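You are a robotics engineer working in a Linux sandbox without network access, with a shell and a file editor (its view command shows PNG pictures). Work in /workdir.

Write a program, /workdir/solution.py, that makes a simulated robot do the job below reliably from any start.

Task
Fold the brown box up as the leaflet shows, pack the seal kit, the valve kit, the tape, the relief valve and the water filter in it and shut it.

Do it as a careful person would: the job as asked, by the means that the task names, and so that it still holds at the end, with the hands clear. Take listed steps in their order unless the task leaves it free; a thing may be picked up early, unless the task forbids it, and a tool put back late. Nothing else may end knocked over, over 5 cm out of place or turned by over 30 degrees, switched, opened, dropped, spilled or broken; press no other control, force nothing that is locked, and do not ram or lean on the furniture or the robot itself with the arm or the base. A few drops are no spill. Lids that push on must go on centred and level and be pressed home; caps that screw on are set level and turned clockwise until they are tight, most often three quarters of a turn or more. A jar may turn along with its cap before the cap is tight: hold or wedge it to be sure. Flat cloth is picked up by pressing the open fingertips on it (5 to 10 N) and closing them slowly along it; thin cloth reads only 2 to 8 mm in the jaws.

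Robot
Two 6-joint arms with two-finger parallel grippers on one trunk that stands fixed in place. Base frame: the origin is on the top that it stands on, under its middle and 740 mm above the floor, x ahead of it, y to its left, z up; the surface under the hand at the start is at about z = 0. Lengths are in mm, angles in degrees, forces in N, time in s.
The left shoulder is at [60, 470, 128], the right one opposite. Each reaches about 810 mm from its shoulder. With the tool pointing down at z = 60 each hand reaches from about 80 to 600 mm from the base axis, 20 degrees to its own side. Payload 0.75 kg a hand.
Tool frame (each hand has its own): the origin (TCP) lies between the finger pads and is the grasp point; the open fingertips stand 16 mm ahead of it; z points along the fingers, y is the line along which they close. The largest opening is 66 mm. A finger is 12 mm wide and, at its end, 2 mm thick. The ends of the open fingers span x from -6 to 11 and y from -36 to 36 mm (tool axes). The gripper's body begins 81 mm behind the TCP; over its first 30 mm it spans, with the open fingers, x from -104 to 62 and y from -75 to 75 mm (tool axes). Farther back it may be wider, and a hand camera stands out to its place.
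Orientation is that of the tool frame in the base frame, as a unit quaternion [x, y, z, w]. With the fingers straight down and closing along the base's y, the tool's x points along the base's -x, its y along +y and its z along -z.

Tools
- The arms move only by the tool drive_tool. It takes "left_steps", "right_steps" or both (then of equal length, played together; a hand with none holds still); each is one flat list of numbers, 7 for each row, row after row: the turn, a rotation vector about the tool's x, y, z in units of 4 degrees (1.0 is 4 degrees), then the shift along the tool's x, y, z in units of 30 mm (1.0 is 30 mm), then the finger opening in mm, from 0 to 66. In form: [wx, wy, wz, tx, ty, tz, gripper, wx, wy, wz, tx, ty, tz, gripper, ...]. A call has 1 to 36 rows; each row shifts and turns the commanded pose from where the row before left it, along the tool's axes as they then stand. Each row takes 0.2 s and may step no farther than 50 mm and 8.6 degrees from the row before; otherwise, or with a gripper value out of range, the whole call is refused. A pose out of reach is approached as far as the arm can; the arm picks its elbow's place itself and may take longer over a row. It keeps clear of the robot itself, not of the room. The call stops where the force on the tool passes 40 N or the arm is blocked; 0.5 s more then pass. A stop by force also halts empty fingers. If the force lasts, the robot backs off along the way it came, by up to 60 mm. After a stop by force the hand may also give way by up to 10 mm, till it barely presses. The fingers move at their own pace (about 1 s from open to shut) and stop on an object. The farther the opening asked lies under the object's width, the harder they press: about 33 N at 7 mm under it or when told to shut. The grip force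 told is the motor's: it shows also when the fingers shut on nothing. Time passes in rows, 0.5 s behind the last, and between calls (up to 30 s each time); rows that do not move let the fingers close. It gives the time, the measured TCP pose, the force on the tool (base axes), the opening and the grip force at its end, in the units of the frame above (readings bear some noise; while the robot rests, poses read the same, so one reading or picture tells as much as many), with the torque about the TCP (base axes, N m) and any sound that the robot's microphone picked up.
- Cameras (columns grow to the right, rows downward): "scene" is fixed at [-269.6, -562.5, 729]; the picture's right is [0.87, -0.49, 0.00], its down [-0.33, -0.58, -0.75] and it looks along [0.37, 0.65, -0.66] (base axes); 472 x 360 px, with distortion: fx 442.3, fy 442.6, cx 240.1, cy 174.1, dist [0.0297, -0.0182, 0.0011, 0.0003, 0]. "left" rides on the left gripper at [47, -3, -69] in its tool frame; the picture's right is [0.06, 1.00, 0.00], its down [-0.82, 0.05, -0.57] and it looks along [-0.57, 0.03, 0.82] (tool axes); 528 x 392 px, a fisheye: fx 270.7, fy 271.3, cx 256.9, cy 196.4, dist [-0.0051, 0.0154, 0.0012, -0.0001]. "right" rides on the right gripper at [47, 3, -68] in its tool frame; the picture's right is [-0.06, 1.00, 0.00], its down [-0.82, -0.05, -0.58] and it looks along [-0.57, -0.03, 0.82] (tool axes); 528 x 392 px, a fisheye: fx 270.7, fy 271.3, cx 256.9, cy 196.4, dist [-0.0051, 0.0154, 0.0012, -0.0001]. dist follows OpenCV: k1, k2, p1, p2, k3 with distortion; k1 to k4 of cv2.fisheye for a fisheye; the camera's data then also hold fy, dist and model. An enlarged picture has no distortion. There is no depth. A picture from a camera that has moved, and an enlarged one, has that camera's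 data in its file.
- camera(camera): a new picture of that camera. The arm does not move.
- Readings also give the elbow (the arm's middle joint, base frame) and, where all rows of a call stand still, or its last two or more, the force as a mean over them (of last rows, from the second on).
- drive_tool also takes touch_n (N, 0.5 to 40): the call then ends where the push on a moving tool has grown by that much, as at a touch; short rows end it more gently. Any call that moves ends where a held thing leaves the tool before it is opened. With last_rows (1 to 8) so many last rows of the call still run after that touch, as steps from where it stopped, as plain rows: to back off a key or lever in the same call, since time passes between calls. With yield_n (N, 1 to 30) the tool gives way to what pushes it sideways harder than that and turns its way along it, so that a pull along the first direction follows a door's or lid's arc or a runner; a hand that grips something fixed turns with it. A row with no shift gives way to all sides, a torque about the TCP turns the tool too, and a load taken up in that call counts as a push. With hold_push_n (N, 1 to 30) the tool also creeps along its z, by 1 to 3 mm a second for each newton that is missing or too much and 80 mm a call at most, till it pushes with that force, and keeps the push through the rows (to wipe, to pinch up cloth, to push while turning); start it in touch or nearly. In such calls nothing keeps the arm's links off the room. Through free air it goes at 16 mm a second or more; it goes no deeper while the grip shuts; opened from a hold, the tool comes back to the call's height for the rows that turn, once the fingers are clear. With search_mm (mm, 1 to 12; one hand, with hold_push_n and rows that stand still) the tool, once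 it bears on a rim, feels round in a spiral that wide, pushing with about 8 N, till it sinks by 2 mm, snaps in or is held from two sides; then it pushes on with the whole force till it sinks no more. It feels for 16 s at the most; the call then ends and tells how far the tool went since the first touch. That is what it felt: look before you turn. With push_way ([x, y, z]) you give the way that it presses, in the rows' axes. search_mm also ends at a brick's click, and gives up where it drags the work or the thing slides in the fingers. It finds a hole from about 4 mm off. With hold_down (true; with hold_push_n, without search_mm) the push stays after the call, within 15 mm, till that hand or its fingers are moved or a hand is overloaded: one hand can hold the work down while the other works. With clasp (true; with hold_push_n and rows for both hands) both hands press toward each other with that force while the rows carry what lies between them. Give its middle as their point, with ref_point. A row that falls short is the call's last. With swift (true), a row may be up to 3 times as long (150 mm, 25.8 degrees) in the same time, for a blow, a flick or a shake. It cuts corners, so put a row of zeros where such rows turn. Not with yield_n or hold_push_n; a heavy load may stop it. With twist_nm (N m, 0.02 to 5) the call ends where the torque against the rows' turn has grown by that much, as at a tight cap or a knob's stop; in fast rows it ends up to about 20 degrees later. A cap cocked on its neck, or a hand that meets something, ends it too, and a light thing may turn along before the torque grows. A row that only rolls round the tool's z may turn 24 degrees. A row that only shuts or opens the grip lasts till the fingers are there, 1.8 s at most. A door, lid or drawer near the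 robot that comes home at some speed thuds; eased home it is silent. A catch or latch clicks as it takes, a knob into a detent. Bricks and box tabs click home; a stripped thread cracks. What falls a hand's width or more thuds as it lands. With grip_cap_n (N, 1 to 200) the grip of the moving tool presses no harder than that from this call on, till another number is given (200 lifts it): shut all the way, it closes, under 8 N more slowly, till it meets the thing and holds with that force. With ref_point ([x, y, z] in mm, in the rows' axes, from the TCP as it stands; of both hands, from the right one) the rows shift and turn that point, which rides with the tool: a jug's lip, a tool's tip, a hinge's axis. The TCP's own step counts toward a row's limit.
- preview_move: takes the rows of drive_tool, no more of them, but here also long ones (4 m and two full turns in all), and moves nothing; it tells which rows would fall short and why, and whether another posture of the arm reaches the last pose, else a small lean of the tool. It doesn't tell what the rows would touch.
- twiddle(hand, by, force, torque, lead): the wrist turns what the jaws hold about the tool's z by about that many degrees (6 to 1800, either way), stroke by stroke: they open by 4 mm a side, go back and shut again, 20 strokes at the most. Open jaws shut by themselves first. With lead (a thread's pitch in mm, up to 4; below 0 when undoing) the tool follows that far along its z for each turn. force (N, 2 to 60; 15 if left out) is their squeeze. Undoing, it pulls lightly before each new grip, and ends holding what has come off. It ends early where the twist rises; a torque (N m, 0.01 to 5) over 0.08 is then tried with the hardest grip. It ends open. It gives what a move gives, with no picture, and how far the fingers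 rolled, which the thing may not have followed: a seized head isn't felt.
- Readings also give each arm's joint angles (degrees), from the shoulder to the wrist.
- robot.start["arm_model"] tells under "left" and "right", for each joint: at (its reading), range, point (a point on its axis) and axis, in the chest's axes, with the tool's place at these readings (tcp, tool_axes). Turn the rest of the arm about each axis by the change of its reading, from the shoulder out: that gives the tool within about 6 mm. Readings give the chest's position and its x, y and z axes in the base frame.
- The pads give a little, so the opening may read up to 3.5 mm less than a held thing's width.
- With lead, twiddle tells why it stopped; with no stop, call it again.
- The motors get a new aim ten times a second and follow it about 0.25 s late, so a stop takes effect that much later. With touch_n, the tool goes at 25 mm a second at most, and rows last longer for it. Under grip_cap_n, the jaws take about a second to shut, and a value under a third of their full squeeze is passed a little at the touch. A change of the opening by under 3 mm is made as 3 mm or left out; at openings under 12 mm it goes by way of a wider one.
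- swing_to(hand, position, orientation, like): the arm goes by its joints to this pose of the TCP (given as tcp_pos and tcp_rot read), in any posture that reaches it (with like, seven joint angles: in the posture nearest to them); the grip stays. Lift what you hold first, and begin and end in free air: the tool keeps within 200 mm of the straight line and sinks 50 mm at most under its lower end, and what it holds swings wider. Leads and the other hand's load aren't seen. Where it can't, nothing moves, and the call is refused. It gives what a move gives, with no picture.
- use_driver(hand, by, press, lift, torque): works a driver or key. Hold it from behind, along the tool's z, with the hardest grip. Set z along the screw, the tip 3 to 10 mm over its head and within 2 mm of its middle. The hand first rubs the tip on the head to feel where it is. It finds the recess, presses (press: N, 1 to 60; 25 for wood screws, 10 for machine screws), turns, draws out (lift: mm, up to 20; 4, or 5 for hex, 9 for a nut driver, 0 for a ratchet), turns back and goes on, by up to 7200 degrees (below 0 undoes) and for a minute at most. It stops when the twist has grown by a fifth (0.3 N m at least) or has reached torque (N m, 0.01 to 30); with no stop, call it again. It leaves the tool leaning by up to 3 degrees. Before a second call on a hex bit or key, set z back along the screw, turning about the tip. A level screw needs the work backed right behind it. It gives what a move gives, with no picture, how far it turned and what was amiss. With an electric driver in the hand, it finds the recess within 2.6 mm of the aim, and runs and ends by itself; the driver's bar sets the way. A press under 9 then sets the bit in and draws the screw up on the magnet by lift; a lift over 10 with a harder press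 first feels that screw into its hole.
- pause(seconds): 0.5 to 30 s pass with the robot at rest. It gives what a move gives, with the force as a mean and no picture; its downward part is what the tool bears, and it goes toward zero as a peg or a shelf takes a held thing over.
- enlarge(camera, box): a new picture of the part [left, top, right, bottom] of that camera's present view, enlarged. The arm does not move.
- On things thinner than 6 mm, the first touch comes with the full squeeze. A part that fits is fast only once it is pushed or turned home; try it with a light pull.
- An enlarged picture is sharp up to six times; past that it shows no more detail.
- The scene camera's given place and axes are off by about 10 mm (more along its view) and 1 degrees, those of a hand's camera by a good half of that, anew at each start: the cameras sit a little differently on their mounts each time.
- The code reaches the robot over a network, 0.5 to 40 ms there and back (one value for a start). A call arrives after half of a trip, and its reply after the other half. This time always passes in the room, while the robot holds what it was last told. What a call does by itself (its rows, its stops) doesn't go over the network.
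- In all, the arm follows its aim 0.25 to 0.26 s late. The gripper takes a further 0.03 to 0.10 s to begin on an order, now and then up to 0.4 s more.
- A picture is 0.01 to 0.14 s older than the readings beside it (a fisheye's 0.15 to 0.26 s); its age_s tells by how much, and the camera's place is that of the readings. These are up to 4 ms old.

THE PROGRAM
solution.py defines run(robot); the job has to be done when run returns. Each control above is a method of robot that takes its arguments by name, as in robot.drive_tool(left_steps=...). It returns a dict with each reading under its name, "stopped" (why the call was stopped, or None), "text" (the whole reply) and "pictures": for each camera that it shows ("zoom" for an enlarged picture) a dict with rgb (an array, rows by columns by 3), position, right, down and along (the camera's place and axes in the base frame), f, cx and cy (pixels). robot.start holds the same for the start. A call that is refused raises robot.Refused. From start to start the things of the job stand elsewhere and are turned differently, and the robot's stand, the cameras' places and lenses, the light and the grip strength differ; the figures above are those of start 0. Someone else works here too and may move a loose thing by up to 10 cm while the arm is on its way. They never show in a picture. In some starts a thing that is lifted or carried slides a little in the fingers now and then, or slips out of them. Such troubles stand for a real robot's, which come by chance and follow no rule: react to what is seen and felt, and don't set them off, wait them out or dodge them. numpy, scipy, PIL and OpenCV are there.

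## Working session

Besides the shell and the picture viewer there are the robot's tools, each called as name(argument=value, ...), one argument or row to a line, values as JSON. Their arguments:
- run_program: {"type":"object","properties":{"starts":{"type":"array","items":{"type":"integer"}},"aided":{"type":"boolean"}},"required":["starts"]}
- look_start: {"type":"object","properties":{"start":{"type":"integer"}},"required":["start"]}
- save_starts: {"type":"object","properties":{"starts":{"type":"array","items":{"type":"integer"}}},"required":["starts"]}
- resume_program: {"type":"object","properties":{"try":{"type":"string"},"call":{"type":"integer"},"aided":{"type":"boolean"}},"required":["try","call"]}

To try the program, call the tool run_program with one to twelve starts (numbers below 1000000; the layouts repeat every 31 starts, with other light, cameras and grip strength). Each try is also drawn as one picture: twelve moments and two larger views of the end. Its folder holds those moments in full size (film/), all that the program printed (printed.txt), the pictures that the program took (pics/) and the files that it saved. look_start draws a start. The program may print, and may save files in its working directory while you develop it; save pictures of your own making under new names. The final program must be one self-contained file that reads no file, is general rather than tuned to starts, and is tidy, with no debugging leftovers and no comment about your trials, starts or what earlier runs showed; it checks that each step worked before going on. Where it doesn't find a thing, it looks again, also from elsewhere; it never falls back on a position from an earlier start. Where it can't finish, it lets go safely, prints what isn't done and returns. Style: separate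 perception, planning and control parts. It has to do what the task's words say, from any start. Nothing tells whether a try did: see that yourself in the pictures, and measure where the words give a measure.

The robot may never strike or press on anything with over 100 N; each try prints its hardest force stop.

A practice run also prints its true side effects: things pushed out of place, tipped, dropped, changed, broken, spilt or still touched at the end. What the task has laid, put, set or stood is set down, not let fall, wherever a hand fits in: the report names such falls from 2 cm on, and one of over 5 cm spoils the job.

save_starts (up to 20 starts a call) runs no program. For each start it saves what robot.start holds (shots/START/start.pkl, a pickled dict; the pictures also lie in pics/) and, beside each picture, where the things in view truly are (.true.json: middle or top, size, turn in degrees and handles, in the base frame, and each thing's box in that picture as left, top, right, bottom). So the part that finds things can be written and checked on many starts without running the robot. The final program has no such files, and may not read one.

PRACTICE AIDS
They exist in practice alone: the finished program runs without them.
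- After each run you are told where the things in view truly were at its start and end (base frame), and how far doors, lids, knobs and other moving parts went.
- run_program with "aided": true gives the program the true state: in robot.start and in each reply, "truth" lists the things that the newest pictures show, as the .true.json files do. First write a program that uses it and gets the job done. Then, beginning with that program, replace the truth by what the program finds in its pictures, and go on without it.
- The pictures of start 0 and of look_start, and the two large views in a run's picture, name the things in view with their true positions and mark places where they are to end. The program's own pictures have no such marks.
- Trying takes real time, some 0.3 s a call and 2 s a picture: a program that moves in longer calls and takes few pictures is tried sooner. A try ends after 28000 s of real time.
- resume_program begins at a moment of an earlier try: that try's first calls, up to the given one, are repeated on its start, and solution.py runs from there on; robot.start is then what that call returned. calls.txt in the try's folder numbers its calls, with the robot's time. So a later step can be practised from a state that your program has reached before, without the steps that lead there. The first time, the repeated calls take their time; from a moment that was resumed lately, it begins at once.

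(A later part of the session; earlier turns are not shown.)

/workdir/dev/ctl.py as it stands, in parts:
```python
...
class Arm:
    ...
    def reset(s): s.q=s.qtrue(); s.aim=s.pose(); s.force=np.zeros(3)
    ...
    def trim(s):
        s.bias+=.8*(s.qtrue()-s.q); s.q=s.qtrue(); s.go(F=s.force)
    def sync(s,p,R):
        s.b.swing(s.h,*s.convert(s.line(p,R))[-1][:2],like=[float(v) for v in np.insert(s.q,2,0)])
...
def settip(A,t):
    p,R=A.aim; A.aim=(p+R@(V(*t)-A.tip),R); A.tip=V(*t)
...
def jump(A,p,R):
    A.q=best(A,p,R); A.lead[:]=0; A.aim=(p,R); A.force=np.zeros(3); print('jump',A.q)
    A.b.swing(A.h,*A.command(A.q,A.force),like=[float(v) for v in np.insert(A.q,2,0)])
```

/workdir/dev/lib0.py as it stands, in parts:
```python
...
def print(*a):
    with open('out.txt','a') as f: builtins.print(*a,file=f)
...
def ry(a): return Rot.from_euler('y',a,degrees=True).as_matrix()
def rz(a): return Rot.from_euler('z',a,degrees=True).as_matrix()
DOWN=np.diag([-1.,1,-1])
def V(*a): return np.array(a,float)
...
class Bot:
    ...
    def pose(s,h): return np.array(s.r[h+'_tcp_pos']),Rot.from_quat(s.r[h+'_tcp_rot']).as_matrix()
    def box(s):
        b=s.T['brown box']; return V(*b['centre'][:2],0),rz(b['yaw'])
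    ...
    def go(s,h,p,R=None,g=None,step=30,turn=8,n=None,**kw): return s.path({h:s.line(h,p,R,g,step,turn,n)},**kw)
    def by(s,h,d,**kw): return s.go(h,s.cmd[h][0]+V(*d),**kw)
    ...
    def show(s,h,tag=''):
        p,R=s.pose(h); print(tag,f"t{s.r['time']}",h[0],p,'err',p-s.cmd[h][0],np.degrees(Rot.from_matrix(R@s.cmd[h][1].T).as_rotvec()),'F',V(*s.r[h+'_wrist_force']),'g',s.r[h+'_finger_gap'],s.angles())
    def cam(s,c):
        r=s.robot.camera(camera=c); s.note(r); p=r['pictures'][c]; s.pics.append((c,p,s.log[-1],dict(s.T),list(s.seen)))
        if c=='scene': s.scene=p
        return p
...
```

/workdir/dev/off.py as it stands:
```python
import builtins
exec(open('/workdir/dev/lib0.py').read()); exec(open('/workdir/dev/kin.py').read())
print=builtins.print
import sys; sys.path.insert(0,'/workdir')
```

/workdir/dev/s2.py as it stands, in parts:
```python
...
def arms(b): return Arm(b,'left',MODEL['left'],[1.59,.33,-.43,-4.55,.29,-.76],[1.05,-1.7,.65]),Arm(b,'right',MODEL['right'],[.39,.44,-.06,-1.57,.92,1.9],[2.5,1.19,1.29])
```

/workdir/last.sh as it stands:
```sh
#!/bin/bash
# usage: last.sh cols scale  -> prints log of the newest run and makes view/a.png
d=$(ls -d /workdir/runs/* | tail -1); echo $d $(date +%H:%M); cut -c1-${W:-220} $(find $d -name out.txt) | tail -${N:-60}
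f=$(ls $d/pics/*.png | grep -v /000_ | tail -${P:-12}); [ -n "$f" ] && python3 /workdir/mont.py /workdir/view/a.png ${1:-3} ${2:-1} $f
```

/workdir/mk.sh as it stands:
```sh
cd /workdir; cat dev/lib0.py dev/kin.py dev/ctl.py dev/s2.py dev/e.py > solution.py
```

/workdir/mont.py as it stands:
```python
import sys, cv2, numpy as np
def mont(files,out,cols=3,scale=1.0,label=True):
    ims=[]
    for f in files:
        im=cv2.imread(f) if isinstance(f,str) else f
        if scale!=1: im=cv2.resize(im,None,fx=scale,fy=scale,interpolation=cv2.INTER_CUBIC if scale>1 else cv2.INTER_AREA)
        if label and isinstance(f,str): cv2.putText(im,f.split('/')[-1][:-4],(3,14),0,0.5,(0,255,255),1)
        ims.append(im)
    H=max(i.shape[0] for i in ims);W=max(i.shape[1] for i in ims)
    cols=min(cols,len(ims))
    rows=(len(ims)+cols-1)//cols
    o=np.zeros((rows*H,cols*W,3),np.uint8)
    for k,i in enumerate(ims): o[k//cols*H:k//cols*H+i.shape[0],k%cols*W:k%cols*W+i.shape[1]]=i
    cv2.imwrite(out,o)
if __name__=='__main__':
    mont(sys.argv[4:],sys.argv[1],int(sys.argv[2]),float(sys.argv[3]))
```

```bash
cd /workdir && P=9 N=70 ./last.sh 3 1
```

```text
/workdir/runs/018_start2 09:20
F      t9.3 l [ 0.3 19.8 13.9] err [ 0.3 -0.2 -0.1] F [ 1. -8.  0.] g 65.9 box[186, -96, 2],-165,t0
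F      t11.3 l [-0.1 19.1  6. ] err [-0.4 -1.9 -0.5] F [ 0.  2. 15.] g 65.9 box[186, -95, 2],-165,t0
== 35
jump [ 46.   49.7  42.5  19.5 117.4 -54.4]
       t16.1 r [-167.5   38.2   10.4] err [ 0.5 -1.8  0.4] F [10.  6.  1.] g 65.9 box[186, -95, 2],-165,t0
down   t17.3 r [-164.    38.4    3. ] err [ 1.  -1.6 -0. ] F [-12.  -7.  -1.] g 65.9 box[186, -95, 2],-165,t0
edge   t18.2 r [-162.8   38.3   -2.8] err [ 2.2 -1.7 -1.8] F [-4. -2.  2.] g 65.9 box[186, -95, 2],-165,t0
press  t19.1 r [-162.4   39.6   -5.3] err [ 2.6 -0.4 -4.3] F [7. 3. 0.] g 65.9 box[186, -95, 2],-165,t0
-161   t20.1 r [-159.6   39.7   -4.1] err [ 1.4 -0.3 -3.1] F [-12.  -7.  -2.] g 65.9 box[186, -95, 2],-165,t0
-157   t21.0 r [-157.8   39.3   -4.5] err [-0.8 -0.7 -3.5] F [-12.  -7.  -2.] g 65.9 box[186, -95, 2],-165,t0 ls=1
-153   t21.9 r [-158.4   39.5   -3.1] err [-4.4 -0.8 -2.1] F [-16.  -9.  -3.] g 65.9 box[185, -95, 2],-165,t0 ls=2
-149   t23.0 r [-157.5   40.    -3.2] err [-8.5 -0.  -2.2] F [-20. -10.  -3.] g 65.9 box[185, -95, 2],-165,t0 ls=2
-145   t24.0 r [-157.1   40.7   -3. ] err [-12.1   0.7  -2. ] F [-24. -12.  -4.] g 66.2 box[185, -95, 2],-165,t0 ls=3
0      t24.9 r [-157.3   41.9    0.6] err [-6.4  1.7  0.6] F [ 7.  6. -2.] g 65.9 box[184, -95, 2],-165,t0 ls=6
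3      t25.9 r [-157.4   39.3    3.6] err [-6.7  1.9  0.6] F [-16.  -8.  -4.] g 65.9 box[184, -95, 2],-166,t0 ls=10
6      t26.8 r [-156.4   40.4    4.6] err [-5.2  1.1 -1.4] F [-14.  -9.  -5.] g 65.9 box[183, -96, 2],-166,t0 ls=11
10     t27.7 r [-156.3   41.7    7.1] err [-5.4  1.5 -2.9] F [-14.  -9.  -5.] g 65.9 box[182, -96, 2],-166,t0 ls=14
20     t29.0 r [-154.1   41.9   14.9] err [-4.1  1.9 -5.1] F [-4. -0. -7.] g 65.9 box[182, -96, 2],-166,t0 ls=23
off    t30.4 r [-185.3   38.6   31.5] err [-0.3 -1.4  1.5] F [12.  7. -0.] g 65.9 box[182, -96, 2],-166,t0 ls=5
== 22
jump [ 48.6  36.5  63.4  12.1  98.4 -56.4]
       t35.2 r [-165.9   39.3    8.1] err [ 2.1 -0.7 -1.9] F [-8. -6. -2.] g 65.9 box[182, -96, 2],-166,t0 ls=5
down   t36.3 r [-164.4   38.8    4.1] err [ 0.6 -1.2  1.1] F [-6. -4. -0.] g 65.9 box[182, -96, 2],-166,t0 ls=5
edge   t37.3 r [-163.4   39.4   -0.6] err [ 1.6 -0.6  0.4] F [-1. -0.  2.] g 65.9 box[182, -96, 2],-166,t0 ls=5
press  t38.2 r [-162.6   39.6   -3.6] err [ 2.4 -0.4 -2.6] F [-2. -1.  2.] g 65.9 box[182, -96, 2],-166,t0 ls=5
-161   t39.1 r [-160.8   40.7   -4.8] err [ 0.2  0.7 -3.8] F [-9. -7. -3.] g 65.9 box[182, -96, 2],-166,t0 ls=5
-157   t40.0 r [-160.7   41.    -4.7] err [-3.7  1.  -3.7] F [-13.  -7.  -3.] g 65.9 box[182, -96, 2],-166,t0 ls=5
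-153   t41.0 r [-160.4   41.6   -4.4] err [-7.4  1.6 -3.4] F [-16.  -8.  -5.] g 65.9 box[182, -96, 2],-166,t0 ls=5
-149   t42.1 r [-160.3   42.    -4.3] err [-11.3   2.   -3.3] F [-19. -10.  -7.] g 65.9 box[182, -96, 2],-166,t0 ls=5
-145   t43.0 r [-160.1   42.9   -4.1] err [-15.1   2.9  -3.1] F [-23. -12.  -6.] g 66.2 box[182, -96, 2],-166,t0 ls=5
0      t44.0 r [-158.6   45.3   -0.2] err [-8.6  5.3 -0.2] F [ 3.  3. -1.] g 65.9 box[182, -96, 2],-166,t0 ls=6
3      t44.7 r [-158.1   45.1    3.7] err [-8.1  5.1  0.7] F [-3. -1. -6.] g 65.9 box[182, -96, 2],-166,t0 ls=10
6      t45.4 r [-157.7   45.2    6.4] err [-7.7  5.2  0.4] F [-4. -1. -5.] g 65.9 box[182, -96, 2],-166,t0 ls=13
10     t46.4 r [-157.2   45.2    8.8] err [-7.2  5.2 -1.2] F [-3. -0. -6.] g 65.9 box[182, -96, 2],-166,t0 ls=16
20     t47.7 r [-155.7   45.8   16.2] err [-5.7  5.8 -3.8] F [-3. -0. -8.] g 65.9 box[182, -96, 2],-166,t0 ls=22
off    t49.0 r [-184.5   40.1   30.2] err [0.5 0.1 0.2] F [ 9.  6. -1.] g 65.9 box[182, -96, 2],-166,t0 ls=6
== 10
jump [ 51.6  28.3  76.4   6.   83.3 -54.4]
       t53.9 r [-168.1   40.    10.3] err [-0.1 -0.   0.3] F [3. 2. 2.] g 65.9 box[182, -96, 2],-166,t0 ls=6
down   t55.0 r [-165.4   40.3    2.2] err [-0.4  0.3 -0.8] F [-2.  0.  1.] g 65.9 box[182, -96, 2],-166,t0 ls=6
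edge   t56.0 r [-165.1   39.6   -2.2] err [-0.1 -0.4 -1.2] F [-0. -1.  2.] g 65.9 box[182, -96, 2],-166,t0 ls=6
press  t56.9 r [-162.9   41.1   -6.1] err [ 2.1  1.1 -5.1] F [0. 1. 2.] g 65.9 box[182, -96, 2],-166,t0 ls=6
-161   t57.8 r [-160.7   41.2   -6.2] err [ 0.3  1.2 -5.2] F [-10.  -6.  -4.] g 65.9 box[182, -96, 2],-166,t0 ls=6
-157   t58.8 r [-160.5   41.5   -6. ] err [-3.5  1.5 -5. ] F [-14.  -9.  -6.] g 65.9 box[182, -96, 2],-166,t0 ls=6
-153   t59.7 r [-160.6   42.2   -5.6] err [-7.6  2.2 -4.6] F [-16. -10.  -7.] g 65.9 box[182, -96, 2],-166,t0 ls=6
-149   t60.8 r [-160.2   42.8   -5.2] err [-11.2   2.8  -4.2] F [-16.  -8.  -8.] g 65.9 box[182, -96, 2],-166,t0 ls=6
-145   t61.8 r [-160.    43.4   -4.6] err [-15.    3.4  -3.6] F [-21. -10.  -8.] g 66.2 box[182, -96, 2],-166,t0 ls=6
0      t62.7 r [-159.4   45.7   -2.3] err [-9.4  5.7 -2.3] F [ 1.  4. -5.] g 65.9 box[182, -96, 2],-166,t0 ls=6
3      t63.4 r [-158.8   46.     1.6] err [-8.8  6.  -1.4] F [-2.  0. -4.] g 65.9 box[182, -96, 2],-166,t0 ls=9
6      t64.2 r [-158.6   45.9    4. ] err [-8.6  5.9 -2. ] F [-3.  1. -5.] g 65.9 box[182, -96, 2],-166,t0 ls=12
10     t65.1 r [-157.9   46.     7.5] err [-7.9  6.  -2.5] F [-3. -1. -7.] g 65.9 box[182, -96, 2],-166,t0 ls=16
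20     t66.4 r [-156.9   46.5   16.3] err [-6.9  6.5 -3.7] F [-3.  0. -8.] g 65.9 box[182, -96, 2],-166,t0 ls=22
off    t67.8 r [-185.    41.    29.9] err [-0.   1.  -0.1] F [8. 5. 0.] g 65.9 box[182, -96, 2],-166,t0 ls=6
real 168
```

View /workdir/view/a.png

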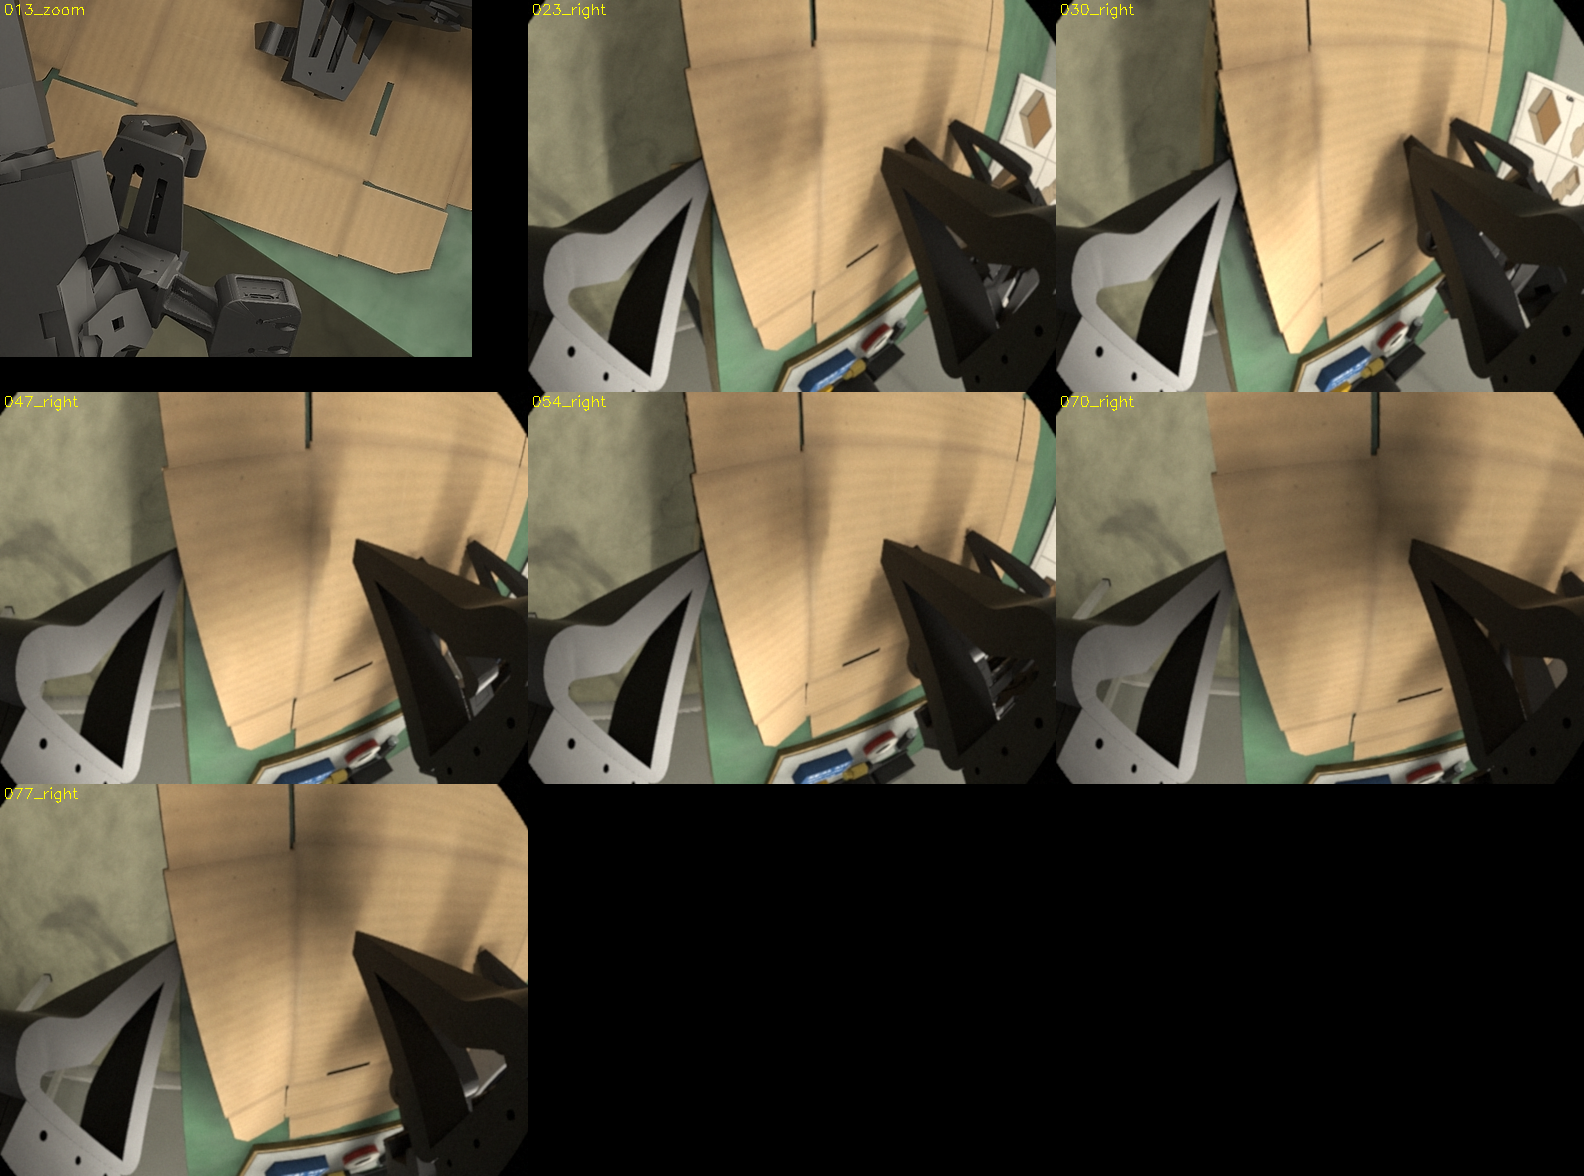

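```bash
cd /workdir && cat > dev/e.py <<'E'
def exp(b):
    F,K=arms(b); c,B=V(186,-96,0),rz(-165.2)
    def W(*p):
        c,B=b.box(); return c+B@V(*p)
    F.sync(V(260,250,200),rz(-45)@DOWN); K.sync(V(300,-380,200),rz(45)@DOWN)
    RF=B@rz(90)@ry(-35)@DOWN
    F.go(W(0,20,60),RF,66); F.go(W(0,20,14),step=10); F.trim(); F.show('F')
    F.go(W(0,20,6.5),step=3); F.go(F=(0,0,-15),n=2); F.show('F')
    F.go(F.aim[0]+V(-35,-75,0),rz(-10)@RF,F=(0,0,-15),step=8); F.show('drag')
    F.go(F=(0,0,-25),n=2)
    B=b.box()[1]
    y=0
    for sx,th in ((-1,30),(1,15)):
        R=B@ry(sx*th)@rz(-90)@DOWN
        sg=1 if R[2,1]<0 else -1
        settip(K,(3,sg*35,16))
        print('==',th)
        jump(K,W(sx*175,y,110),R); K.go(W(sx*168,y,10),step=15); K.trim(); K.show()
        b.cam('right')
        K.go(W(sx*164,y,3.0),step=3); K.show('down')
        K.go(W(sx*164,y,0),step=2); K.show('edge')
        K.go(F=V(0,0,-6),n=2); K.show('press')
        for x in (161,157,153,149):
            K.go(W(sx*x,y,0),F=V(0,0,-6),step=2); K.show(x)
        b.cam('right')
        for z in (0,3,6,10,20):
            K.go(W(sx*150,y,z),step=3); K.show(z)
        b.cam('right')
        K.go(W(sx*185,y,30),step=10); K.show('off'); K.by((0,-100,120))
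E
./mk.sh; python3 dry.py 2
```

```text
== 30
jump [ 50.3  55.1  22.8  20.7 125.4 -46.2]
== 15
jump [101.8  -1.8 112.  -16.   69.7   2.3]
```

run_program(
  starts=[2],
  aided=true,
)

```text
start 2: the program ran to its end; ended at 38 s after 31 calls; force stops 2, the hardest at 48 N; side effects: kit box is still touched; picture: runs/019_start2/film.png
truly, at the start (base frame, mm): brown box middle [186.0, -96.0, 2.0], turned -165.0 degrees; seal kit middle [210.0, 186.0, 22.0], turned 177.0 degrees; brown box inside top [186.0, -98.0, 3.0], turned -165.0 degrees; valve kit middle [212.0, 286.0, 22.0], turned -178.0 degrees; tape middle [110.0, 189.0, 21.0], turned 89.0 degrees; relief valve middle [107.0, 289.0, 23.0], turned 89.0 degrees; water filter middle [21.0, 241.0, 23.0], turned 179.0 degrees; brown box lid flap middle [265.0, -395.0, 2.0], turned to 0.0 degrees (shut 90.0, open 0.0); brown box left lid wing middle [359.0, -272.0, 2.0], turned to 0.0 degrees (shut 90.0, open 0.0); brown box lid middle [240.0, -300.0, 2.0], turned to -0.0 degrees (shut 90.0, open 0.0); brown box right lid wing middle [123.0, -335.0, 2.0], turned to 0.0 degrees (shut 90.0, open 0.0); brown box left back ear middle [342.0, -166.0, 2.0], turned to 0.0 degrees (shut 90.0, open 0.0); brown box back wall middle [214.0, -201.0, 2.0], turned to -0.0 degrees (shut 90.0, open 0.0); spares board middle [126.0, 239.0, 6.0], turned 89.0 degrees; brown box right back ear middle [85.0, -234.0, 2.0], turned to 0.0 degrees (shut 90.0, open 0.0)
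truly, at the end (base frame, mm): brown box middle [106.0, -170.0, 2.0], turned -169.0 degrees; seal kit middle [210.0, 186.0, 22.0], turned 177.0 degrees; valve kit middle [212.0, 286.0, 22.0], turned -178.0 degrees; tape middle [110.0, 189.0, 21.0], turned 89.0 degrees; relief valve middle [107.0, 289.0, 23.0], turned 89.0 degrees; brown box back wall middle [128.0, -276.0, 2.0], turned to 0.2 degrees (shut 90.0, open 0.0); brown box front wall middle [85.0, -64.0, 2.0], turned to 0.8 degrees (shut 90.0, open 0.0); brown box right side middle [-24.0, -197.0, 2.0], turned to 0.9 degrees (shut 90.0, open 0.0); brown box left side middle [237.0, -144.0, 2.0], turned to 0.3 degrees (shut 90.0, open 0.0); brown box wall top middle [79.0, -35.0, 2.0], turned to 0.1 degrees (shut 90.0, open 0.0); brown box right back ear middle [-3.0, -302.0, 2.0], turned to 0.8 degrees (shut 90.0, open 0.0); brown box left back ear middle [258.0, -249.0, 2.0], turned to 0.4 degrees (shut 90.0, open 0.0); brown box right front ear middle [-46.0, -91.0, 2.0], turned to 0.5 degrees (shut 90.0, open 0.0); brown box inner wall middle [73.0, -6.0, 3.0], turned to 0.1 degrees (shut 90.0, open 0.0); brown box left front ear middle [215.0, -38.0, 2.0], turned to 0.4 degrees (shut 90.0, open 0.0); brown box lid middle [148.0, -377.0, 2.0], turned to -0.2 degrees (shut 90.0, open 0.0)
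truly, parts that move: brown box lid flap turns from 90 (shut) to 0 (open) degrees: 0 at the start, 0 to 0 on the way, 0 at the end; brown box left lid wing turns from 90 (shut) to 0 (open) degrees: 0 at the start, 0 to 0 on the way, 0 at the end; brown box lid turns from 90 (shut) to 0 (open) degrees: -0 at the start, -0.2 to -0 on the way, -0.2 at the end; brown box right lid wing turns from 90 (shut) to 0 (open) degrees: 0 at the start, 0 to 0 on the way, 0 at the end; brown box left back ear turns from 90 (shut) to 0 (open) degrees: 0 at the start, 0 to 0.4 on the way, 0.4 at the end; brown box back wall turns from 90 (shut) to 0 (open) degrees: -0 at the start, -0 to 0.2 on the way, 0.2 at the end; brown box right back ear turns from 90 (shut) to 0 (open) degrees: 0 at the start, 0 to 0.8 on the way, 0.8 at the end; brown box left front ear turns from 90 (shut) to 0 (open) degrees: -0 at the start, -0 to 0.4 on the way, 0.4 at the end
```

```bash
cd /workdir && P=9 N=70 ./last.sh 3 1
```

```text
/workdir/runs/019_start2 09:23
F      t8.9 l [-1.1 20.9 14.9] err [-1.1  0.9  0.9] F [-1. -9.  1.] g 65.9 box[186, -96, 2],-165,t0
F      t10.9 l [ 0.2 19.   6.2] err [ 0.2 -1.  -0.3] F [ 0.  6. 10.] g 65.9 box[186, -96, 2],-165,t0
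drag   t13.7 l [ 2.9 20.1  5.5] err [-14.2  -2.6  -1. ] F [ -4. -10.  10.] g 65.9 box[169, -165, 2],-170,t0
== 30
jump [ 44.6  30.   68.7  17.1 106.1 -54.3]
       t19.0 r [-168.3   -1.    10.7] err [-0.3 -1.   0.7] F [7. 5. 1.] g 65.9 box[169, -166, 2],-170,t0
down   t20.2 r [-163.     0.     1.2] err [ 1.   0.  -1.8] F [-2. -1.  1.] g 65.9 box[169, -166, 2],-170,t0
edge   t21.1 r [-163.3   -0.1   -0.1] err [ 0.7 -0.1 -0.1] F [-1. -0.  4.] g 65.9 box[169, -166, 2],-170,t0
press  t22.0 r [-163.6   -0.2   -0.3] err [ 0.4 -0.2 -0.3] F [-4. -1. 10.] g 65.2 box[169, -166, 2],-170,t0
161    t22.9 r [-163.3   -0.2    0. ] err [-2.3 -0.2  0. ] F [-8. -5.  1.] g 65.9 box[169, -166, 2],-170,t0
157    t24.0 r [-161.     0.4   -0.2] err [-4.   0.4 -0.2] F [-9. -4.  0.] g 65.9 box[169, -166, 2],-170,t0
153    t25.1 r [-160.9    2.2   -0.2] err [-5.9  1.8 -0.2] F [-11.  -6.   1.] g 65.9 box[167, -166, 2],-170,t0
149    t26.2 r [-160.     3.8   -0.2] err [-9.   3.5 -0.2] F [-12.  -4.   1.] g 65.9 box[165, -166, 2],-170,t0
0      t27.0 r [-160.7    3.    -0.1] err [-9.6  3.8 -0.1] F [-12.  -4.  -2.] g 65.9 box[164, -167, 2],-170,t0
3      t27.9 r [-153.4    1.2    3. ] err [-2.4  1.  -0. ] F [-7. -3. -2.] g 65.9 box[163, -167, 2],-170,t0
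6      t28.8 r [-149.2    0.     4.8] err [ 0.8  0.  -1.2] F [-8. -6. -3.] g 65.9 box[163, -167, 2],-170,t0
10     t29.8 r [-150.1   -0.7    9.6] err [-0.1 -0.7 -0.4] F [-0.  0. -4.] g 65.9 box[163, -167, 2],-170,t0
20     t31.1 r [-151.3   -1.9   19.9] err [-1.3 -1.9 -0.1] F [-1. -0. -4.] g 65.9 box[163, -167, 2],-170,t0
off    t32.4 r [-186.1   -0.7   30.2] err [-1.1 -0.7  0.2] F [ 7.  4. -0.] g 65.9 box[163, -167, 2],-170,t0
== 15
jump [109.2 -10.  121.  -15.6  72.1  14.3]
  ! stopped in row 4 (right hand): the force on the tool passed its limit at 48 N (the readings are from after the stop) (hand on the other arm); the commanded pose is now the measured one ['right hand out of reach, appr
STOPPED
real 90
```

```bash
cd /workdir && cat >> dev/lib0.py <<'E'
def inst():
    import os
    for i in range(99):
        try: os.mkdir(f'/tmp/inst/{i}'); print('instance',i); return i
        except FileExistsError: pass
E
cat > mk.sh <<'E'
cd /workdir; cat dev/lib0.py dev/kin.py dev/ctl.py dev/s2.py dev/e.py > solution.py; rm -rf /tmp/inst; mkdir -m 777 /tmp/inst
E
cat > dev/e.py <<'E'
def exp(b):
    I=inst()
    F,K=arms(b); c,B=V(186,-96,0),rz(-165.2)
    def W(*p):
        c,B=b.box(); return c+B@V(*p)
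    F.sync(V(260,250,200),rz(-45)@DOWN); K.sync(V(300,-380,200),rz(45)@DOWN)
    RF=B@rz(90)@ry(-35)@DOWN
    F.go(W(0,20,60),RF,66); F.go(W(0,20,14),step=10); F.trim()
    F.go(W(0,20,6.5),step=3); F.go(F=(0,0,-10),n=2)
    F.go(F.aim[0]+V(-35,-75,0),rz(-10)@RF,F=(0,0,-10),step=8)
    F.reset(); F.go(F=(0,0,-25),n=2)
    B=b.box()[1]
    y=0; sx=-1; first=True
    th,g=[(4,66),(15,66),(45,0),(5,0)][I]
    if I==2: th=38
    for f in (2,4,7,11,4):
        R=B@ry(sx*th)@rz(-90)@DOWN
        sg=1 if R[2,1]<0 else -1
        settip(K,(3,sg*g/2,16))
        print('==',th,g,f)
        if first:
            jump(K,W(sx*175,y,90),R); K.go(W(sx*168,y,10),g=g,step=15); K.trim(); b.cam('right')
        K.go(W(sx*150,y,10),step=8); K.go(W(sx*150,y,2),F=(0,0,-4),step=3); K.show('top'); K.go(W(sx*150,y,10),step=8)
        first=False
        K.go(W(sx*167,y,10),step=8)
        K.go(W(sx*162,y,0),F=(0,0,-3),step=3); K.show('down')
        p=K.pose()[0]; z=p[2]
        x0=W(sx*160,y,z)
        K.go(x0,F=B@V(-sx*f,0,-1),n=4); K.show('push')
        for dz in (1,2,3,4):
            K.go(x0+V(0,0,dz),F=B@V(-sx*f,0,0),n=2); K.show(dz); print('      ls',b.T['left side']['now'])
        K.go(W(sx*170,y,10),step=10)
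E
./mk.sh; python3 dry.py 2; ./mk.sh
```

```text
== 4 66 2
jump [ 56.6  30.4  69.3   2.6  83.3 -48.8]
Traceback (most recent call last):
  File "/workdir/dry.py", line 31, in <module>
    try: G['run'](R())
         ~~~~~~~~^^^^^
  File "solution.py", line 91, in run
    try: exp(b)
         ~~~^^^
  File "solution.py", line 213, in exp
    K.go(x0+V(0,0,dz),F=B@V(-sx*f,0,0),n=2); K.show(dz); print('      ls',b.T['left side']['now'])
                                                                          ~~~^^^^^^^^^^^^^
KeyError: 'left side'
```

run_program(
  starts=[2,2,2,2],
  aided=true,
)

```text
start 2: the program ran to its end; ended at 73 s after 68 calls; force stops 0; side effects: kit box is still touched; picture: runs/020_start2/film.png
truly, at the start (base frame, mm): brown box middle [186.0, -96.0, 2.0], turned -165.0 degrees; seal kit middle [210.0, 186.0, 22.0], turned 177.0 degrees; brown box inside top [186.0, -98.0, 3.0], turned -165.0 degrees; valve kit middle [212.0, 286.0, 22.0], turned -178.0 degrees; tape middle [110.0, 189.0, 21.0], turned 89.0 degrees; relief valve middle [107.0, 289.0, 23.0], turned 89.0 degrees; water filter middle [21.0, 241.0, 23.0], turned 179.0 degrees; brown box lid flap middle [265.0, -395.0, 2.0], turned to 0.0 degrees (shut 90.0, open 0.0); brown box left lid wing middle [359.0, -272.0, 2.0], turned to 0.0 degrees (shut 90.0, open 0.0); brown box lid middle [240.0, -300.0, 2.0], turned to -0.0 degrees (shut 90.0, open 0.0); brown box right lid wing middle [123.0, -335.0, 2.0], turned to 0.0 degrees (shut 90.0, open 0.0); brown box left back ear middle [342.0, -166.0, 2.0], turned to 0.0 degrees (shut 90.0, open 0.0); brown box back wall middle [214.0, -201.0, 2.0], turned to -0.0 degrees (shut 90.0, open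 0.0); spares board middle [126.0, 239.0, 6.0], turned 89.0 degrees; brown box right back ear middle [85.0, -234.0, 2.0], turned to 0.0 degrees (shut 90.0, open 0.0)
truly, at the end (base frame, mm): brown box middle [126.0, -165.0, 2.0], turned -168.0 degrees; seal kit middle [210.0, 186.0, 22.0], turned 177.0 degrees; brown box inside top [127.0, -167.0, 3.0], turned -168.0 degrees; valve kit middle [212.0, 286.0, 22.0], turned -178.0 degrees; tape middle [110.0, 189.0, 21.0], turned 89.0 degrees; relief valve middle [107.0, 289.0, 23.0], turned 89.0 degrees; water filter middle [21.0, 241.0, 23.0], turned 179.0 degrees; brown box left side middle [257.0, -137.0, 2.0], turned to 0.2 degrees (shut 90.0, open 0.0); brown box back wall middle [150.0, -271.0, 2.0], turned to 0.0 degrees (shut 90.0, open 0.0); brown box left front ear middle [233.0, -32.0, 2.0], turned to -0.0 degrees (shut 90.0, open 0.0); brown box left back ear middle [279.0, -242.0, 2.0], turned to 0.2 degrees (shut 90.0, open 0.0); brown box front wall middle [103.0, -60.0, 2.0], turned to 0.1 degrees (shut 90.0, open 0.0); brown box right side middle [-4.0, -194.0, 2.0], turned to 0.2 degrees (shut 90.0, open 0.0); brown box right back ear middle [20.0, -299.0, 2.0], turned to 0.1 degrees (shut 90.0, open 0.0); brown box wall top middle [97.0, -30.0, 2.0], turned to 0.0 degrees (shut 90.0, open 0.0); brown box right front ear middle [-27.0, -89.0, 2.0], turned to 0.0 degrees (shut 90.0, open 0.0)
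truly, parts that move: brown box lid flap turns from 90 (shut) to 0 (open) degrees: 0 at the start, 0 to 0 on the way, 0 at the end; brown box left lid wing turns from 90 (shut) to 0 (open) degrees: 0 at the start, 0 to 0 on the way, 0 at the end; brown box lid turns from 90 (shut) to 0 (open) degrees: -0 at the start, -0 to -0 on the way, -0 at the end; brown box right lid wing turns from 90 (shut) to 0 (open) degrees: 0 at the start, 0 to 0 on the way, 0 at the end; brown box left back ear turns from 90 (shut) to 0 (open) degrees: 0 at the start, 0 to 0.2 on the way, 0.2 at the end; brown box back wall turns from 90 (shut) to 0 (open) degrees: -0 at the start, -0 to 0.1 on the way, 0 at the end; brown box right back ear turns from 90 (shut) to 0 (open) degrees: 0 at the start, 0 to 0.1 on the way, 0.1 at the end; brown box left front ear turns from 90 (shut) to 0 (open) degrees: -0 at the start, -0 to -0 on the way, -0 at the end
```

```bash
cd /workdir && ls runs | tail -5; for d in runs/020*; do python3 - $d <<'E'
import sys,re
s=open(sys.argv[1]+'/out.txt').read()
s=re.sub(r' g [\d.]+ box\[(\d+), (-?\d+).*',r' \1 \2',s); s=re.sub(r'err \[.*?\] ','',s); s=re.sub(r'\n +ls',' ls',s); s=re.sub(r' +',' ',s);print(s)
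E
done
```

```text
016_start2
017_start2
018_start2
019_start2
020_start2
instance 0
== 4 66 2
jump [ 54.6 17. 90.8 2.6 75.4 -51.2]
top t21.0 r [-167.5 1.3 17.7] F [-12. -0. 28.] 156 -162
down t24.4 r [-168.8 -5.5 14.8] F [-8. -4. 27.] 155 -162
push t25.7 r [-166.3 -2.3 16. ] F [-10. -8. -3.] 155 -162
1 t26.6 r [-165.7 -1.7 16.2] F [-8. -5. -5.] 155 -162 ls 0.2
2 t27.6 r [-166.2 -0.2 16.3] F [-4. -3. -5.] 154 -162 ls 0.2
3 t28.5 r [-166.2 -0. 16.5] F [-8. -4. -5.] 154 -162 ls 0.2
4 t29.4 r [-166. 0.3 16.7] F [-8. -4. -5.] 154 -162 ls 0.2
== 4 66 4
top t32.6 r [-167.5 -0.8 18.3] F [-16. -6. 27.] 151 -163
down t35.8 r [-169.3 -6.7 14.2] F [-8. -5. 30.] 149 -163
push t37.1 r [-167.2 -3.3 15.4] F [-12. -8. -1.] 149 -163
1 t38.0 r [-166.2 -2.3 15.6] F [-11. -6. -4.] 149 -163 ls 0.2
2 t38.9 r [-165.9 -1.8 15.6] F [-11. -6. -5.] 149 -163 ls 0.2
3 t39.9 r [-165.3 -1.1 15.7] F [-11. -6. -5.] 149 -163 ls 0.2
4 t40.8 r [-165.8 -0.4 16. ] F [-10. -4. -6.] 148 -163 ls 0.2
== 4 66 7
top t44.0 r [-167.1 -0.6 16.9] F [-16. -5. 28.] 145 -163
down t47.4 r [-169.5 -5.3 13.9] F [-7. -2. 30.] 145 -163
push t48.8 r [-165.9 -2.8 14.4] F [-10. -4. -2.] 144 -164
1 t49.7 r [-165.4 -5.5 14.7] F [-11. -5. -6.] 144 -164 ls 0.2
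2 t50.6 r [-165.5 -4.5 14.9] F [-10. -5. -6.] 143 -164 ls 0.2
3 t51.5 r [-165.3 -4.1 15. ] F [-12. -6. -6.] 143 -164 ls 0.2
4 t52.5 r [-164.9 -3.6 15.1] F [-10. -4. -6.] 143 -164 ls 0.2
== 4 66 11
top t55.6 r [-166.5 -3.3 17.2] F [-15. -8. 28.] 141 -164
down t58.9 r [-168.7 -6.7 14.5] F [-6. -3. 29.] 140 -164
 ! None ['right hand out of reach, approached as far as the arm can: row 4 (row 4: the arm would meet the other arm; short by 6.0 mm and 1.0 degrees)']
push t60.2 r [-166.5 -4.3 14.6] F [-12. -5. 3.] 140 -164
 ! None ['right hand out of reach, approached as far as the arm can: row 1 (row 1: the arm would meet the other arm; short by 22.0 mm and 4.0 degrees)']
1 t61.0 r [-166.5 -4.4 14.7] F [-12. -6. 4.] 140 -164 ls 0.2
 ! None ['right hand out of reach, approached as far as the arm can: row 1 (row 1: the arm would meet the other arm; short by 23.0 mm and 4.0 degrees)']
2 t61.7 r [-166.4 -4.3 14.8] F [-11. -6. 3.] 140 -164 ls 0.2
 ! None ['right hand out of reach, approached as far as the arm can: row 1 (row 1: the arm would meet the other arm; short by 22.0 mm and 4.0 degrees)']
3 t62.4 r [-166.4 -4.3 14.8] F [-12. -6. 2.] 140 -164 ls 0.2
 ! None ['right hand out of reach, approached as far as the arm can: row 1 (row 1: the arm would meet the other arm; short by 24.0 mm and 4.0 degrees)']
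4 t63.1 r [-166.4 -4.3 14.9] F [-12. -5. 2.] 140 -164 ls 0.2
== 4 66 4
 ! None ['right hand out of reach, approached as far as the arm can: row 3 (row 3: the arm would meet the other arm; short by 5.0 mm and 0.0 degrees)']
 ! None ['right hand out of reach, approached as far as the arm can: row 1 (row 1: the arm would meet the other arm; short by 12.0 mm and 1.0 degrees)']
top t65.9 r [-166.5 -2. 18.6] F [-20. -12. 3.] 132 -165
 ! None ['right hand out of reach, approached as far as the arm can: row 1 (row 1: the arm would meet the other arm; short by 14.0 mm and 1.0 degrees)']
 ! None ['right hand out of reach, approached as far as the arm can: row 1 (row 1: the arm would meet the other arm; short by 7.0 mm and 1.0 degrees)']
 ! None ['right hand out of reach, approached as far as the arm can: row 1 (row 1: the arm would meet the other arm; short by 13.0 mm and 2.0 degrees)']
down t68.1 r [-166.2 -2. 18.6] F [-19. -12. 3.] 132 -165
 ! None ['right hand out of reach, approached as far as the arm can: row 1 (row 1: the arm would meet the other arm; short by 6.0 mm and 1.0 degrees)']
push t68.8 r [-166.1 -1.9 18.5] F [-19. -12. 3.] 132 -165
 ! None ['right hand out of reach, approached as far as the arm can: row 1 (row 1: the arm would meet the other arm; short by 15.0 mm and 2.0 degrees)']
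1 t69.6 r [-166. -1.9 18.5] F [-20. -10. 4.] 132 -165 ls 0.2
 ! None ['right hand out of reach, approached as far as the arm can: row 1 (row 1: the arm would meet the other arm; short by 7.0 mm and 1.0 degrees)']
2 t70.3 r [-165.7 -3.4 19.1] F [-18. -9. -4.] 129 -165 ls 0.2
 ! None ['right hand out of reach, approached as far as the arm can: row 1 (row 1: the arm would meet the other arm; short by 14.0 mm and 1.0 degrees)']
3 t71.0 r [-166.4 -3.2 19.2] F [-18. -10. -5.] 128 -165 ls 0.2
 ! None ['right hand out of reach, approached as far as the arm can: row 1 (row 1: the arm would meet the other arm; short by 16.0 mm and 1.0 degrees)']
4 t71.7 r [-166.2 -3.2 19.2] F [-17. -10. -4.] 128 -165 ls 0.2
real 167
```

```bash
cd /workdir
cat dev/fit0.py; cat /tmp/a.py /tmp/b.py; python3 mont.py view/a.png 6 0.62 $(for i in $(seq 0 29); do ls shots/$i/pics/*scene.png; done)
```

```text
from scipy.optimize import least_squares
from scipy.ndimage import map_coordinates, gaussian_filter
HALF=[(0,-192.1),(41.5,-192.1),(44,-195.1),(73.5,-195.1),(76.5,-192.1),(100.3,-192.1),(103.4,-141.5),(103.5,-134.6),None,(110,-137.7),(147.5,-137.7),(157.5,-118.3),(157.5,-78.6),(159.5,-78.6),(159.5,78.6),(157.5,78.6),(157.5,118.3),(147.5,137.7),(110,137.7),None,(111,143),(119.3,148.3),(128.3,158),(137.8,172.5),(146.6,190),(146.6,263.3),(102.5,280.6),(102.4,287.7),(96.5,287.7),(85,332),(0,332),None,(40.3,-77.3),(40.3,-72.7),(77.2,-72.7),(77.2,-77.3),(40.3,-77.3)]
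def outline(step=4):
    P=[];N=[];I=[]
    for s in (1,-1):
        for k,(a,b) in enumerate(zip(HALF,HALF[1:])):
            if a is None or b is None: continue
            a=V(*a);b=V(*b);L=np.linalg.norm(b-a)
            if L<6: continue
            d=(b-a)/L;n=max(1,int((L-3)/step))
            for t in (np.arange(n)+.5)/n:
                p=a+d*(1.5+t*(L-3));P.append([s*p[0],p[1],3]);N.append([s*d[1],-d[0],0]);I.append(k)
    return np.array(P),np.array(N),np.array(I)
def moved(pic,x):
    R=Rot.from_rotvec(np.radians(x[3:])).as_matrix(); q=dict(pic); q['position']=pic['position']+x[:3]
    for k in ('right','down','along'): q[k]=R@pic[k]
    return q
def edges(pic,img,P,N,rad):
    u=project(pic,P); T=np.cross(N,[0,0,1.]); t=project(pic,P+T*.5)-u; n=np.c_[t[:,1],-t[:,0]]; n/=np.linalg.norm(n,axis=1)[:,None]
    n*=np.sign(((project(pic,P+N*.5)-u)*n).sum(1))[:,None]
    s=np.arange(-rad-4,rad+4.01,.5); pts=u[:,None]+s[None,:,None]*n[:,None]
    H,W=img.shape[:2]
    ok=(u[:,0]>6)&(u[:,0]<W-7)&(u[:,1]>6)&(u[:,1]<H-7)&((P-pic['position'])@pic['along']>10)
    pr=cv2.remap(img,pts[...,0].astype(np.float32),pts[...,1].astype(np.float32),cv2.INTER_LINEAR)
    r,g,bl=pr[...,0],pr[...,1],pr[...,2]
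    br=(r-g)/(r+g+10); brown=(br>.05)&(r>60)&((g-bl)>.1*g); green=(br<-.06)
    d=r[:,7:-9]-r[:,9:-7]
    sc=d*(brown[:,2:-14]&green[:,14:-2])
    k=sc.argmax(1); i=np.arange(len(k)); ok&=(sc[i,k]>5)&(k>0)&(k<sc.shape[1]-1); k=np.clip(k,1,sc.shape[1]-2)
    a,b_,c=d[i,k-1],d[i,k],d[i,k+1]; off=s[8:-8][k]+.5*np.clip(.5*(a-c)/(a-2*b_+c-1e-6),-1,1)
    return ok,u+n*off[:,None],n
def fitcam(pic,P,N,x0=None):
    img=cv2.GaussianBlur(pic['rgb'].astype(np.float32),(0,0),.7); x=np.zeros(6) if x0 is None else x0
    for rad in ((40,30,20,10,5,3) if x0 is None else (8,4,3)):
        ok,m,n=edges(moved(pic,x),img,P,N,rad)
        f=lambda x: np.r_[((project(moved(pic,x),P[ok])-m[ok])*n[ok]).sum(1),x[:3]/10*rad/10,x[3:]/3*rad/10]
        r=least_squares(f,x,loss='cauchy',f_scale=rad/6); x=r.x
    res=r.fun[:-6]; good=np.abs(res)<1.2
    return x,res,(P[ok][good],m[ok][good],n[ok][good],np.where(ok)[0][good]),np.sqrt(np.diag(np.linalg.inv(r.jac.T@r.jac)))
exec(open('/workdir/dev/off.py').read()); exec(open('/workdir/dev/fit0.py').read())
from mont import mont
def truepose(T):
    C={'brown box':(0,0),'lid':(0,211.1),'lid flap':(0,309.8),'back wall':(0,108),'front wall':(0,-108),'wall top':(0,-138),'right side':(133,0),'left side':(-133,0),'right lid wing':(122.1,214.7),'left lid wing':(-122.1,214.7),'right back ear':(133,107.7),'left back ear':(-133,107.7)}
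    a=np.array([C[k] for k in C if k in T]);b=np.array([T[k]['centre'][:2] for k in C if k in T]); am,bm=a.mean(0),b.mean(0)
    H=(a-am).T@(b-bm); yaw=np.degrees(np.arctan2(H[0,1]-H[1,0],H[0,0]+H[1,1])); B=rz(yaw); return V(*(bm-B[:2,:2]@am),0),B
D={};ims=[]
for run in ('007_start2','007_start16'):
    log,pics=pickle.load(open(f'runs/{run}/log.pkl','rb'))
    c,B=truepose(pics[-1][3]); P,N,I=outline(); P=P@B.T+c;N=N@B.T
    for n,p,r,*_ in pics[7:]:
        x,res,obs,sd=fitcam(p,P,N)
        D.setdefault((run,n),[]).append((p,r,x,obs,sd,P,N))
        if run.endswith('t2') and len(D[run,n])<9: print(n,x,len(res),round(np.median(np.abs(res)),2),sd[:3],q6(r,n))
        im=p['rgb'][...,::-1].copy()
        for u in project(moved(p,x),P): cv2.circle(im,(int(round(u[0])),int(round(u[1]))),1,(0,0,255),-1)
        ims.append(im)
pickle.dump(D,open('/tmp/D.pkl','wb')); mont(ims[::8][:9],'view/a.png',3,.9)
exec(open('/workdir/dev/off.py').read()); exec(open('/workdir/dev/fit0.py').read())
np.set_printoptions(precision=2)
D=pickle.load(open('/tmp/D.pkl','rb'))
def grav(K,q):
    p,R,pts,axs=K.fk(q,True)
    ms=[(0.8,pts[1]*.3+pts[2]*.7,1),(0.35,pts[2]*.5+pts[3]*.5,2),(0.4,pts[3]*.5+pts[4]*.5,3),(0.15,pts[4]*.6+pts[5]*.4,4),(0.85,pts[5]+R@V(-20,0,0),5)]
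    return np.array([sum(axs[j]@np.cross((c-pts[j])/1000,[0,0,-9.81*m]) for m,c,k in ms if k>=j) for j in range(6)])
for (run,h),L in D.items():
    st=pickle.load(open(f'shots/{run.split("start")[1]}/start.pkl','rb')); K=Kin(st['arm_model'][h])
    L=[l for l in L if l[4][:3].max()<5]
    if not L: continue
    e=np.array([np.r_[K.fk(q6(l[1],h))[0]-l[1][h+'_tcp_pos']] for l in L]); 
    cm=np.array([Rot.from_quat(l[1][h+'_tcp_rot']).as_matrix().T@(l[0]['position']-l[1][h+'_tcp_pos']) for l in L])
    print(run,h,len(L),'fk-read',e.mean(0),e.std(0),'cam',cm.mean(0),cm.std(0))
    G=[grav(K,q6(l[1],h)) for l in L]
    FK=[K.fk(q6(l[1],h),True) for l in L]
    def basis(i,mode):
        p,R,pts,axs=FK[i]; c=L[i][0]['position']; k=np.pi/180
        J=np.r_[np.cross(axs,c-pts).T*k,axs.T]
        cols=[J[:,:5],np.r_[R,0*R],np.r_[0*R,R]]
        if 's' in mode: cols.append((J*G[i])[:,1:5])
        if 'b' in mode: cols.append((J*np.tanh(G[i]/.1))[:,3:6])
        if 'g' in mode: cols.append(J*(q6(L[i][1],h)-K.at)/100)
        if 't' in mode: cols.append(np.eye(6)[:,:3])
        if 'k' in mode: cols.append(np.r_[np.c_[unit(pts[2]-pts[1]),unit(pts[4]-pts[2])],np.zeros((3,2))])
        if 'l' in mode: cols.append(np.r_[np.cross(np.eye(3)[:2],c-pts[0]).T*k,np.eye(3)[:,:2]])
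        return np.hstack(cols)
    Js=[]
    for p,r,x,(P,m,n,_),*_ in L:
        f=lambda x:((project(moved(p,x),P)-m)*n).sum(1); f0=f(x); J=np.array([(f(x+1e-3*e)-f0)/1e-3 for e in np.eye(6)]).T
        C=np.linalg.inv(J.T@J)*.5**2+np.diag([.3]*3+[.07]*3)**2; Js.append(np.linalg.cholesky(np.linalg.inv(C)).T)
    for mode in ('t','k','l','ts','tsb','tk','tl','tg'):
        A=np.vstack([Js[i]@basis(i,mode) for i in range(len(L))]); y=np.hstack([Js[i]@L[i][2] for i in range(len(L))])
        w=np.linalg.solve(A.T@A+np.eye(A.shape[1])*.02,A.T@y)
        r=np.array([L[i][2]-basis(i,mode)@w for i in range(len(L))])
        print('  ',mode.ljust(5),round(np.std(A@w-y),2),np.sqrt(np.median(r**2,0))*1.48, w if mode in('t','ts','tk','tsb') else '')

from mont import mont
mont([D[k][3][0]['rgb'][...,::-1] for k in D],'view/a.png',4,.8)
```

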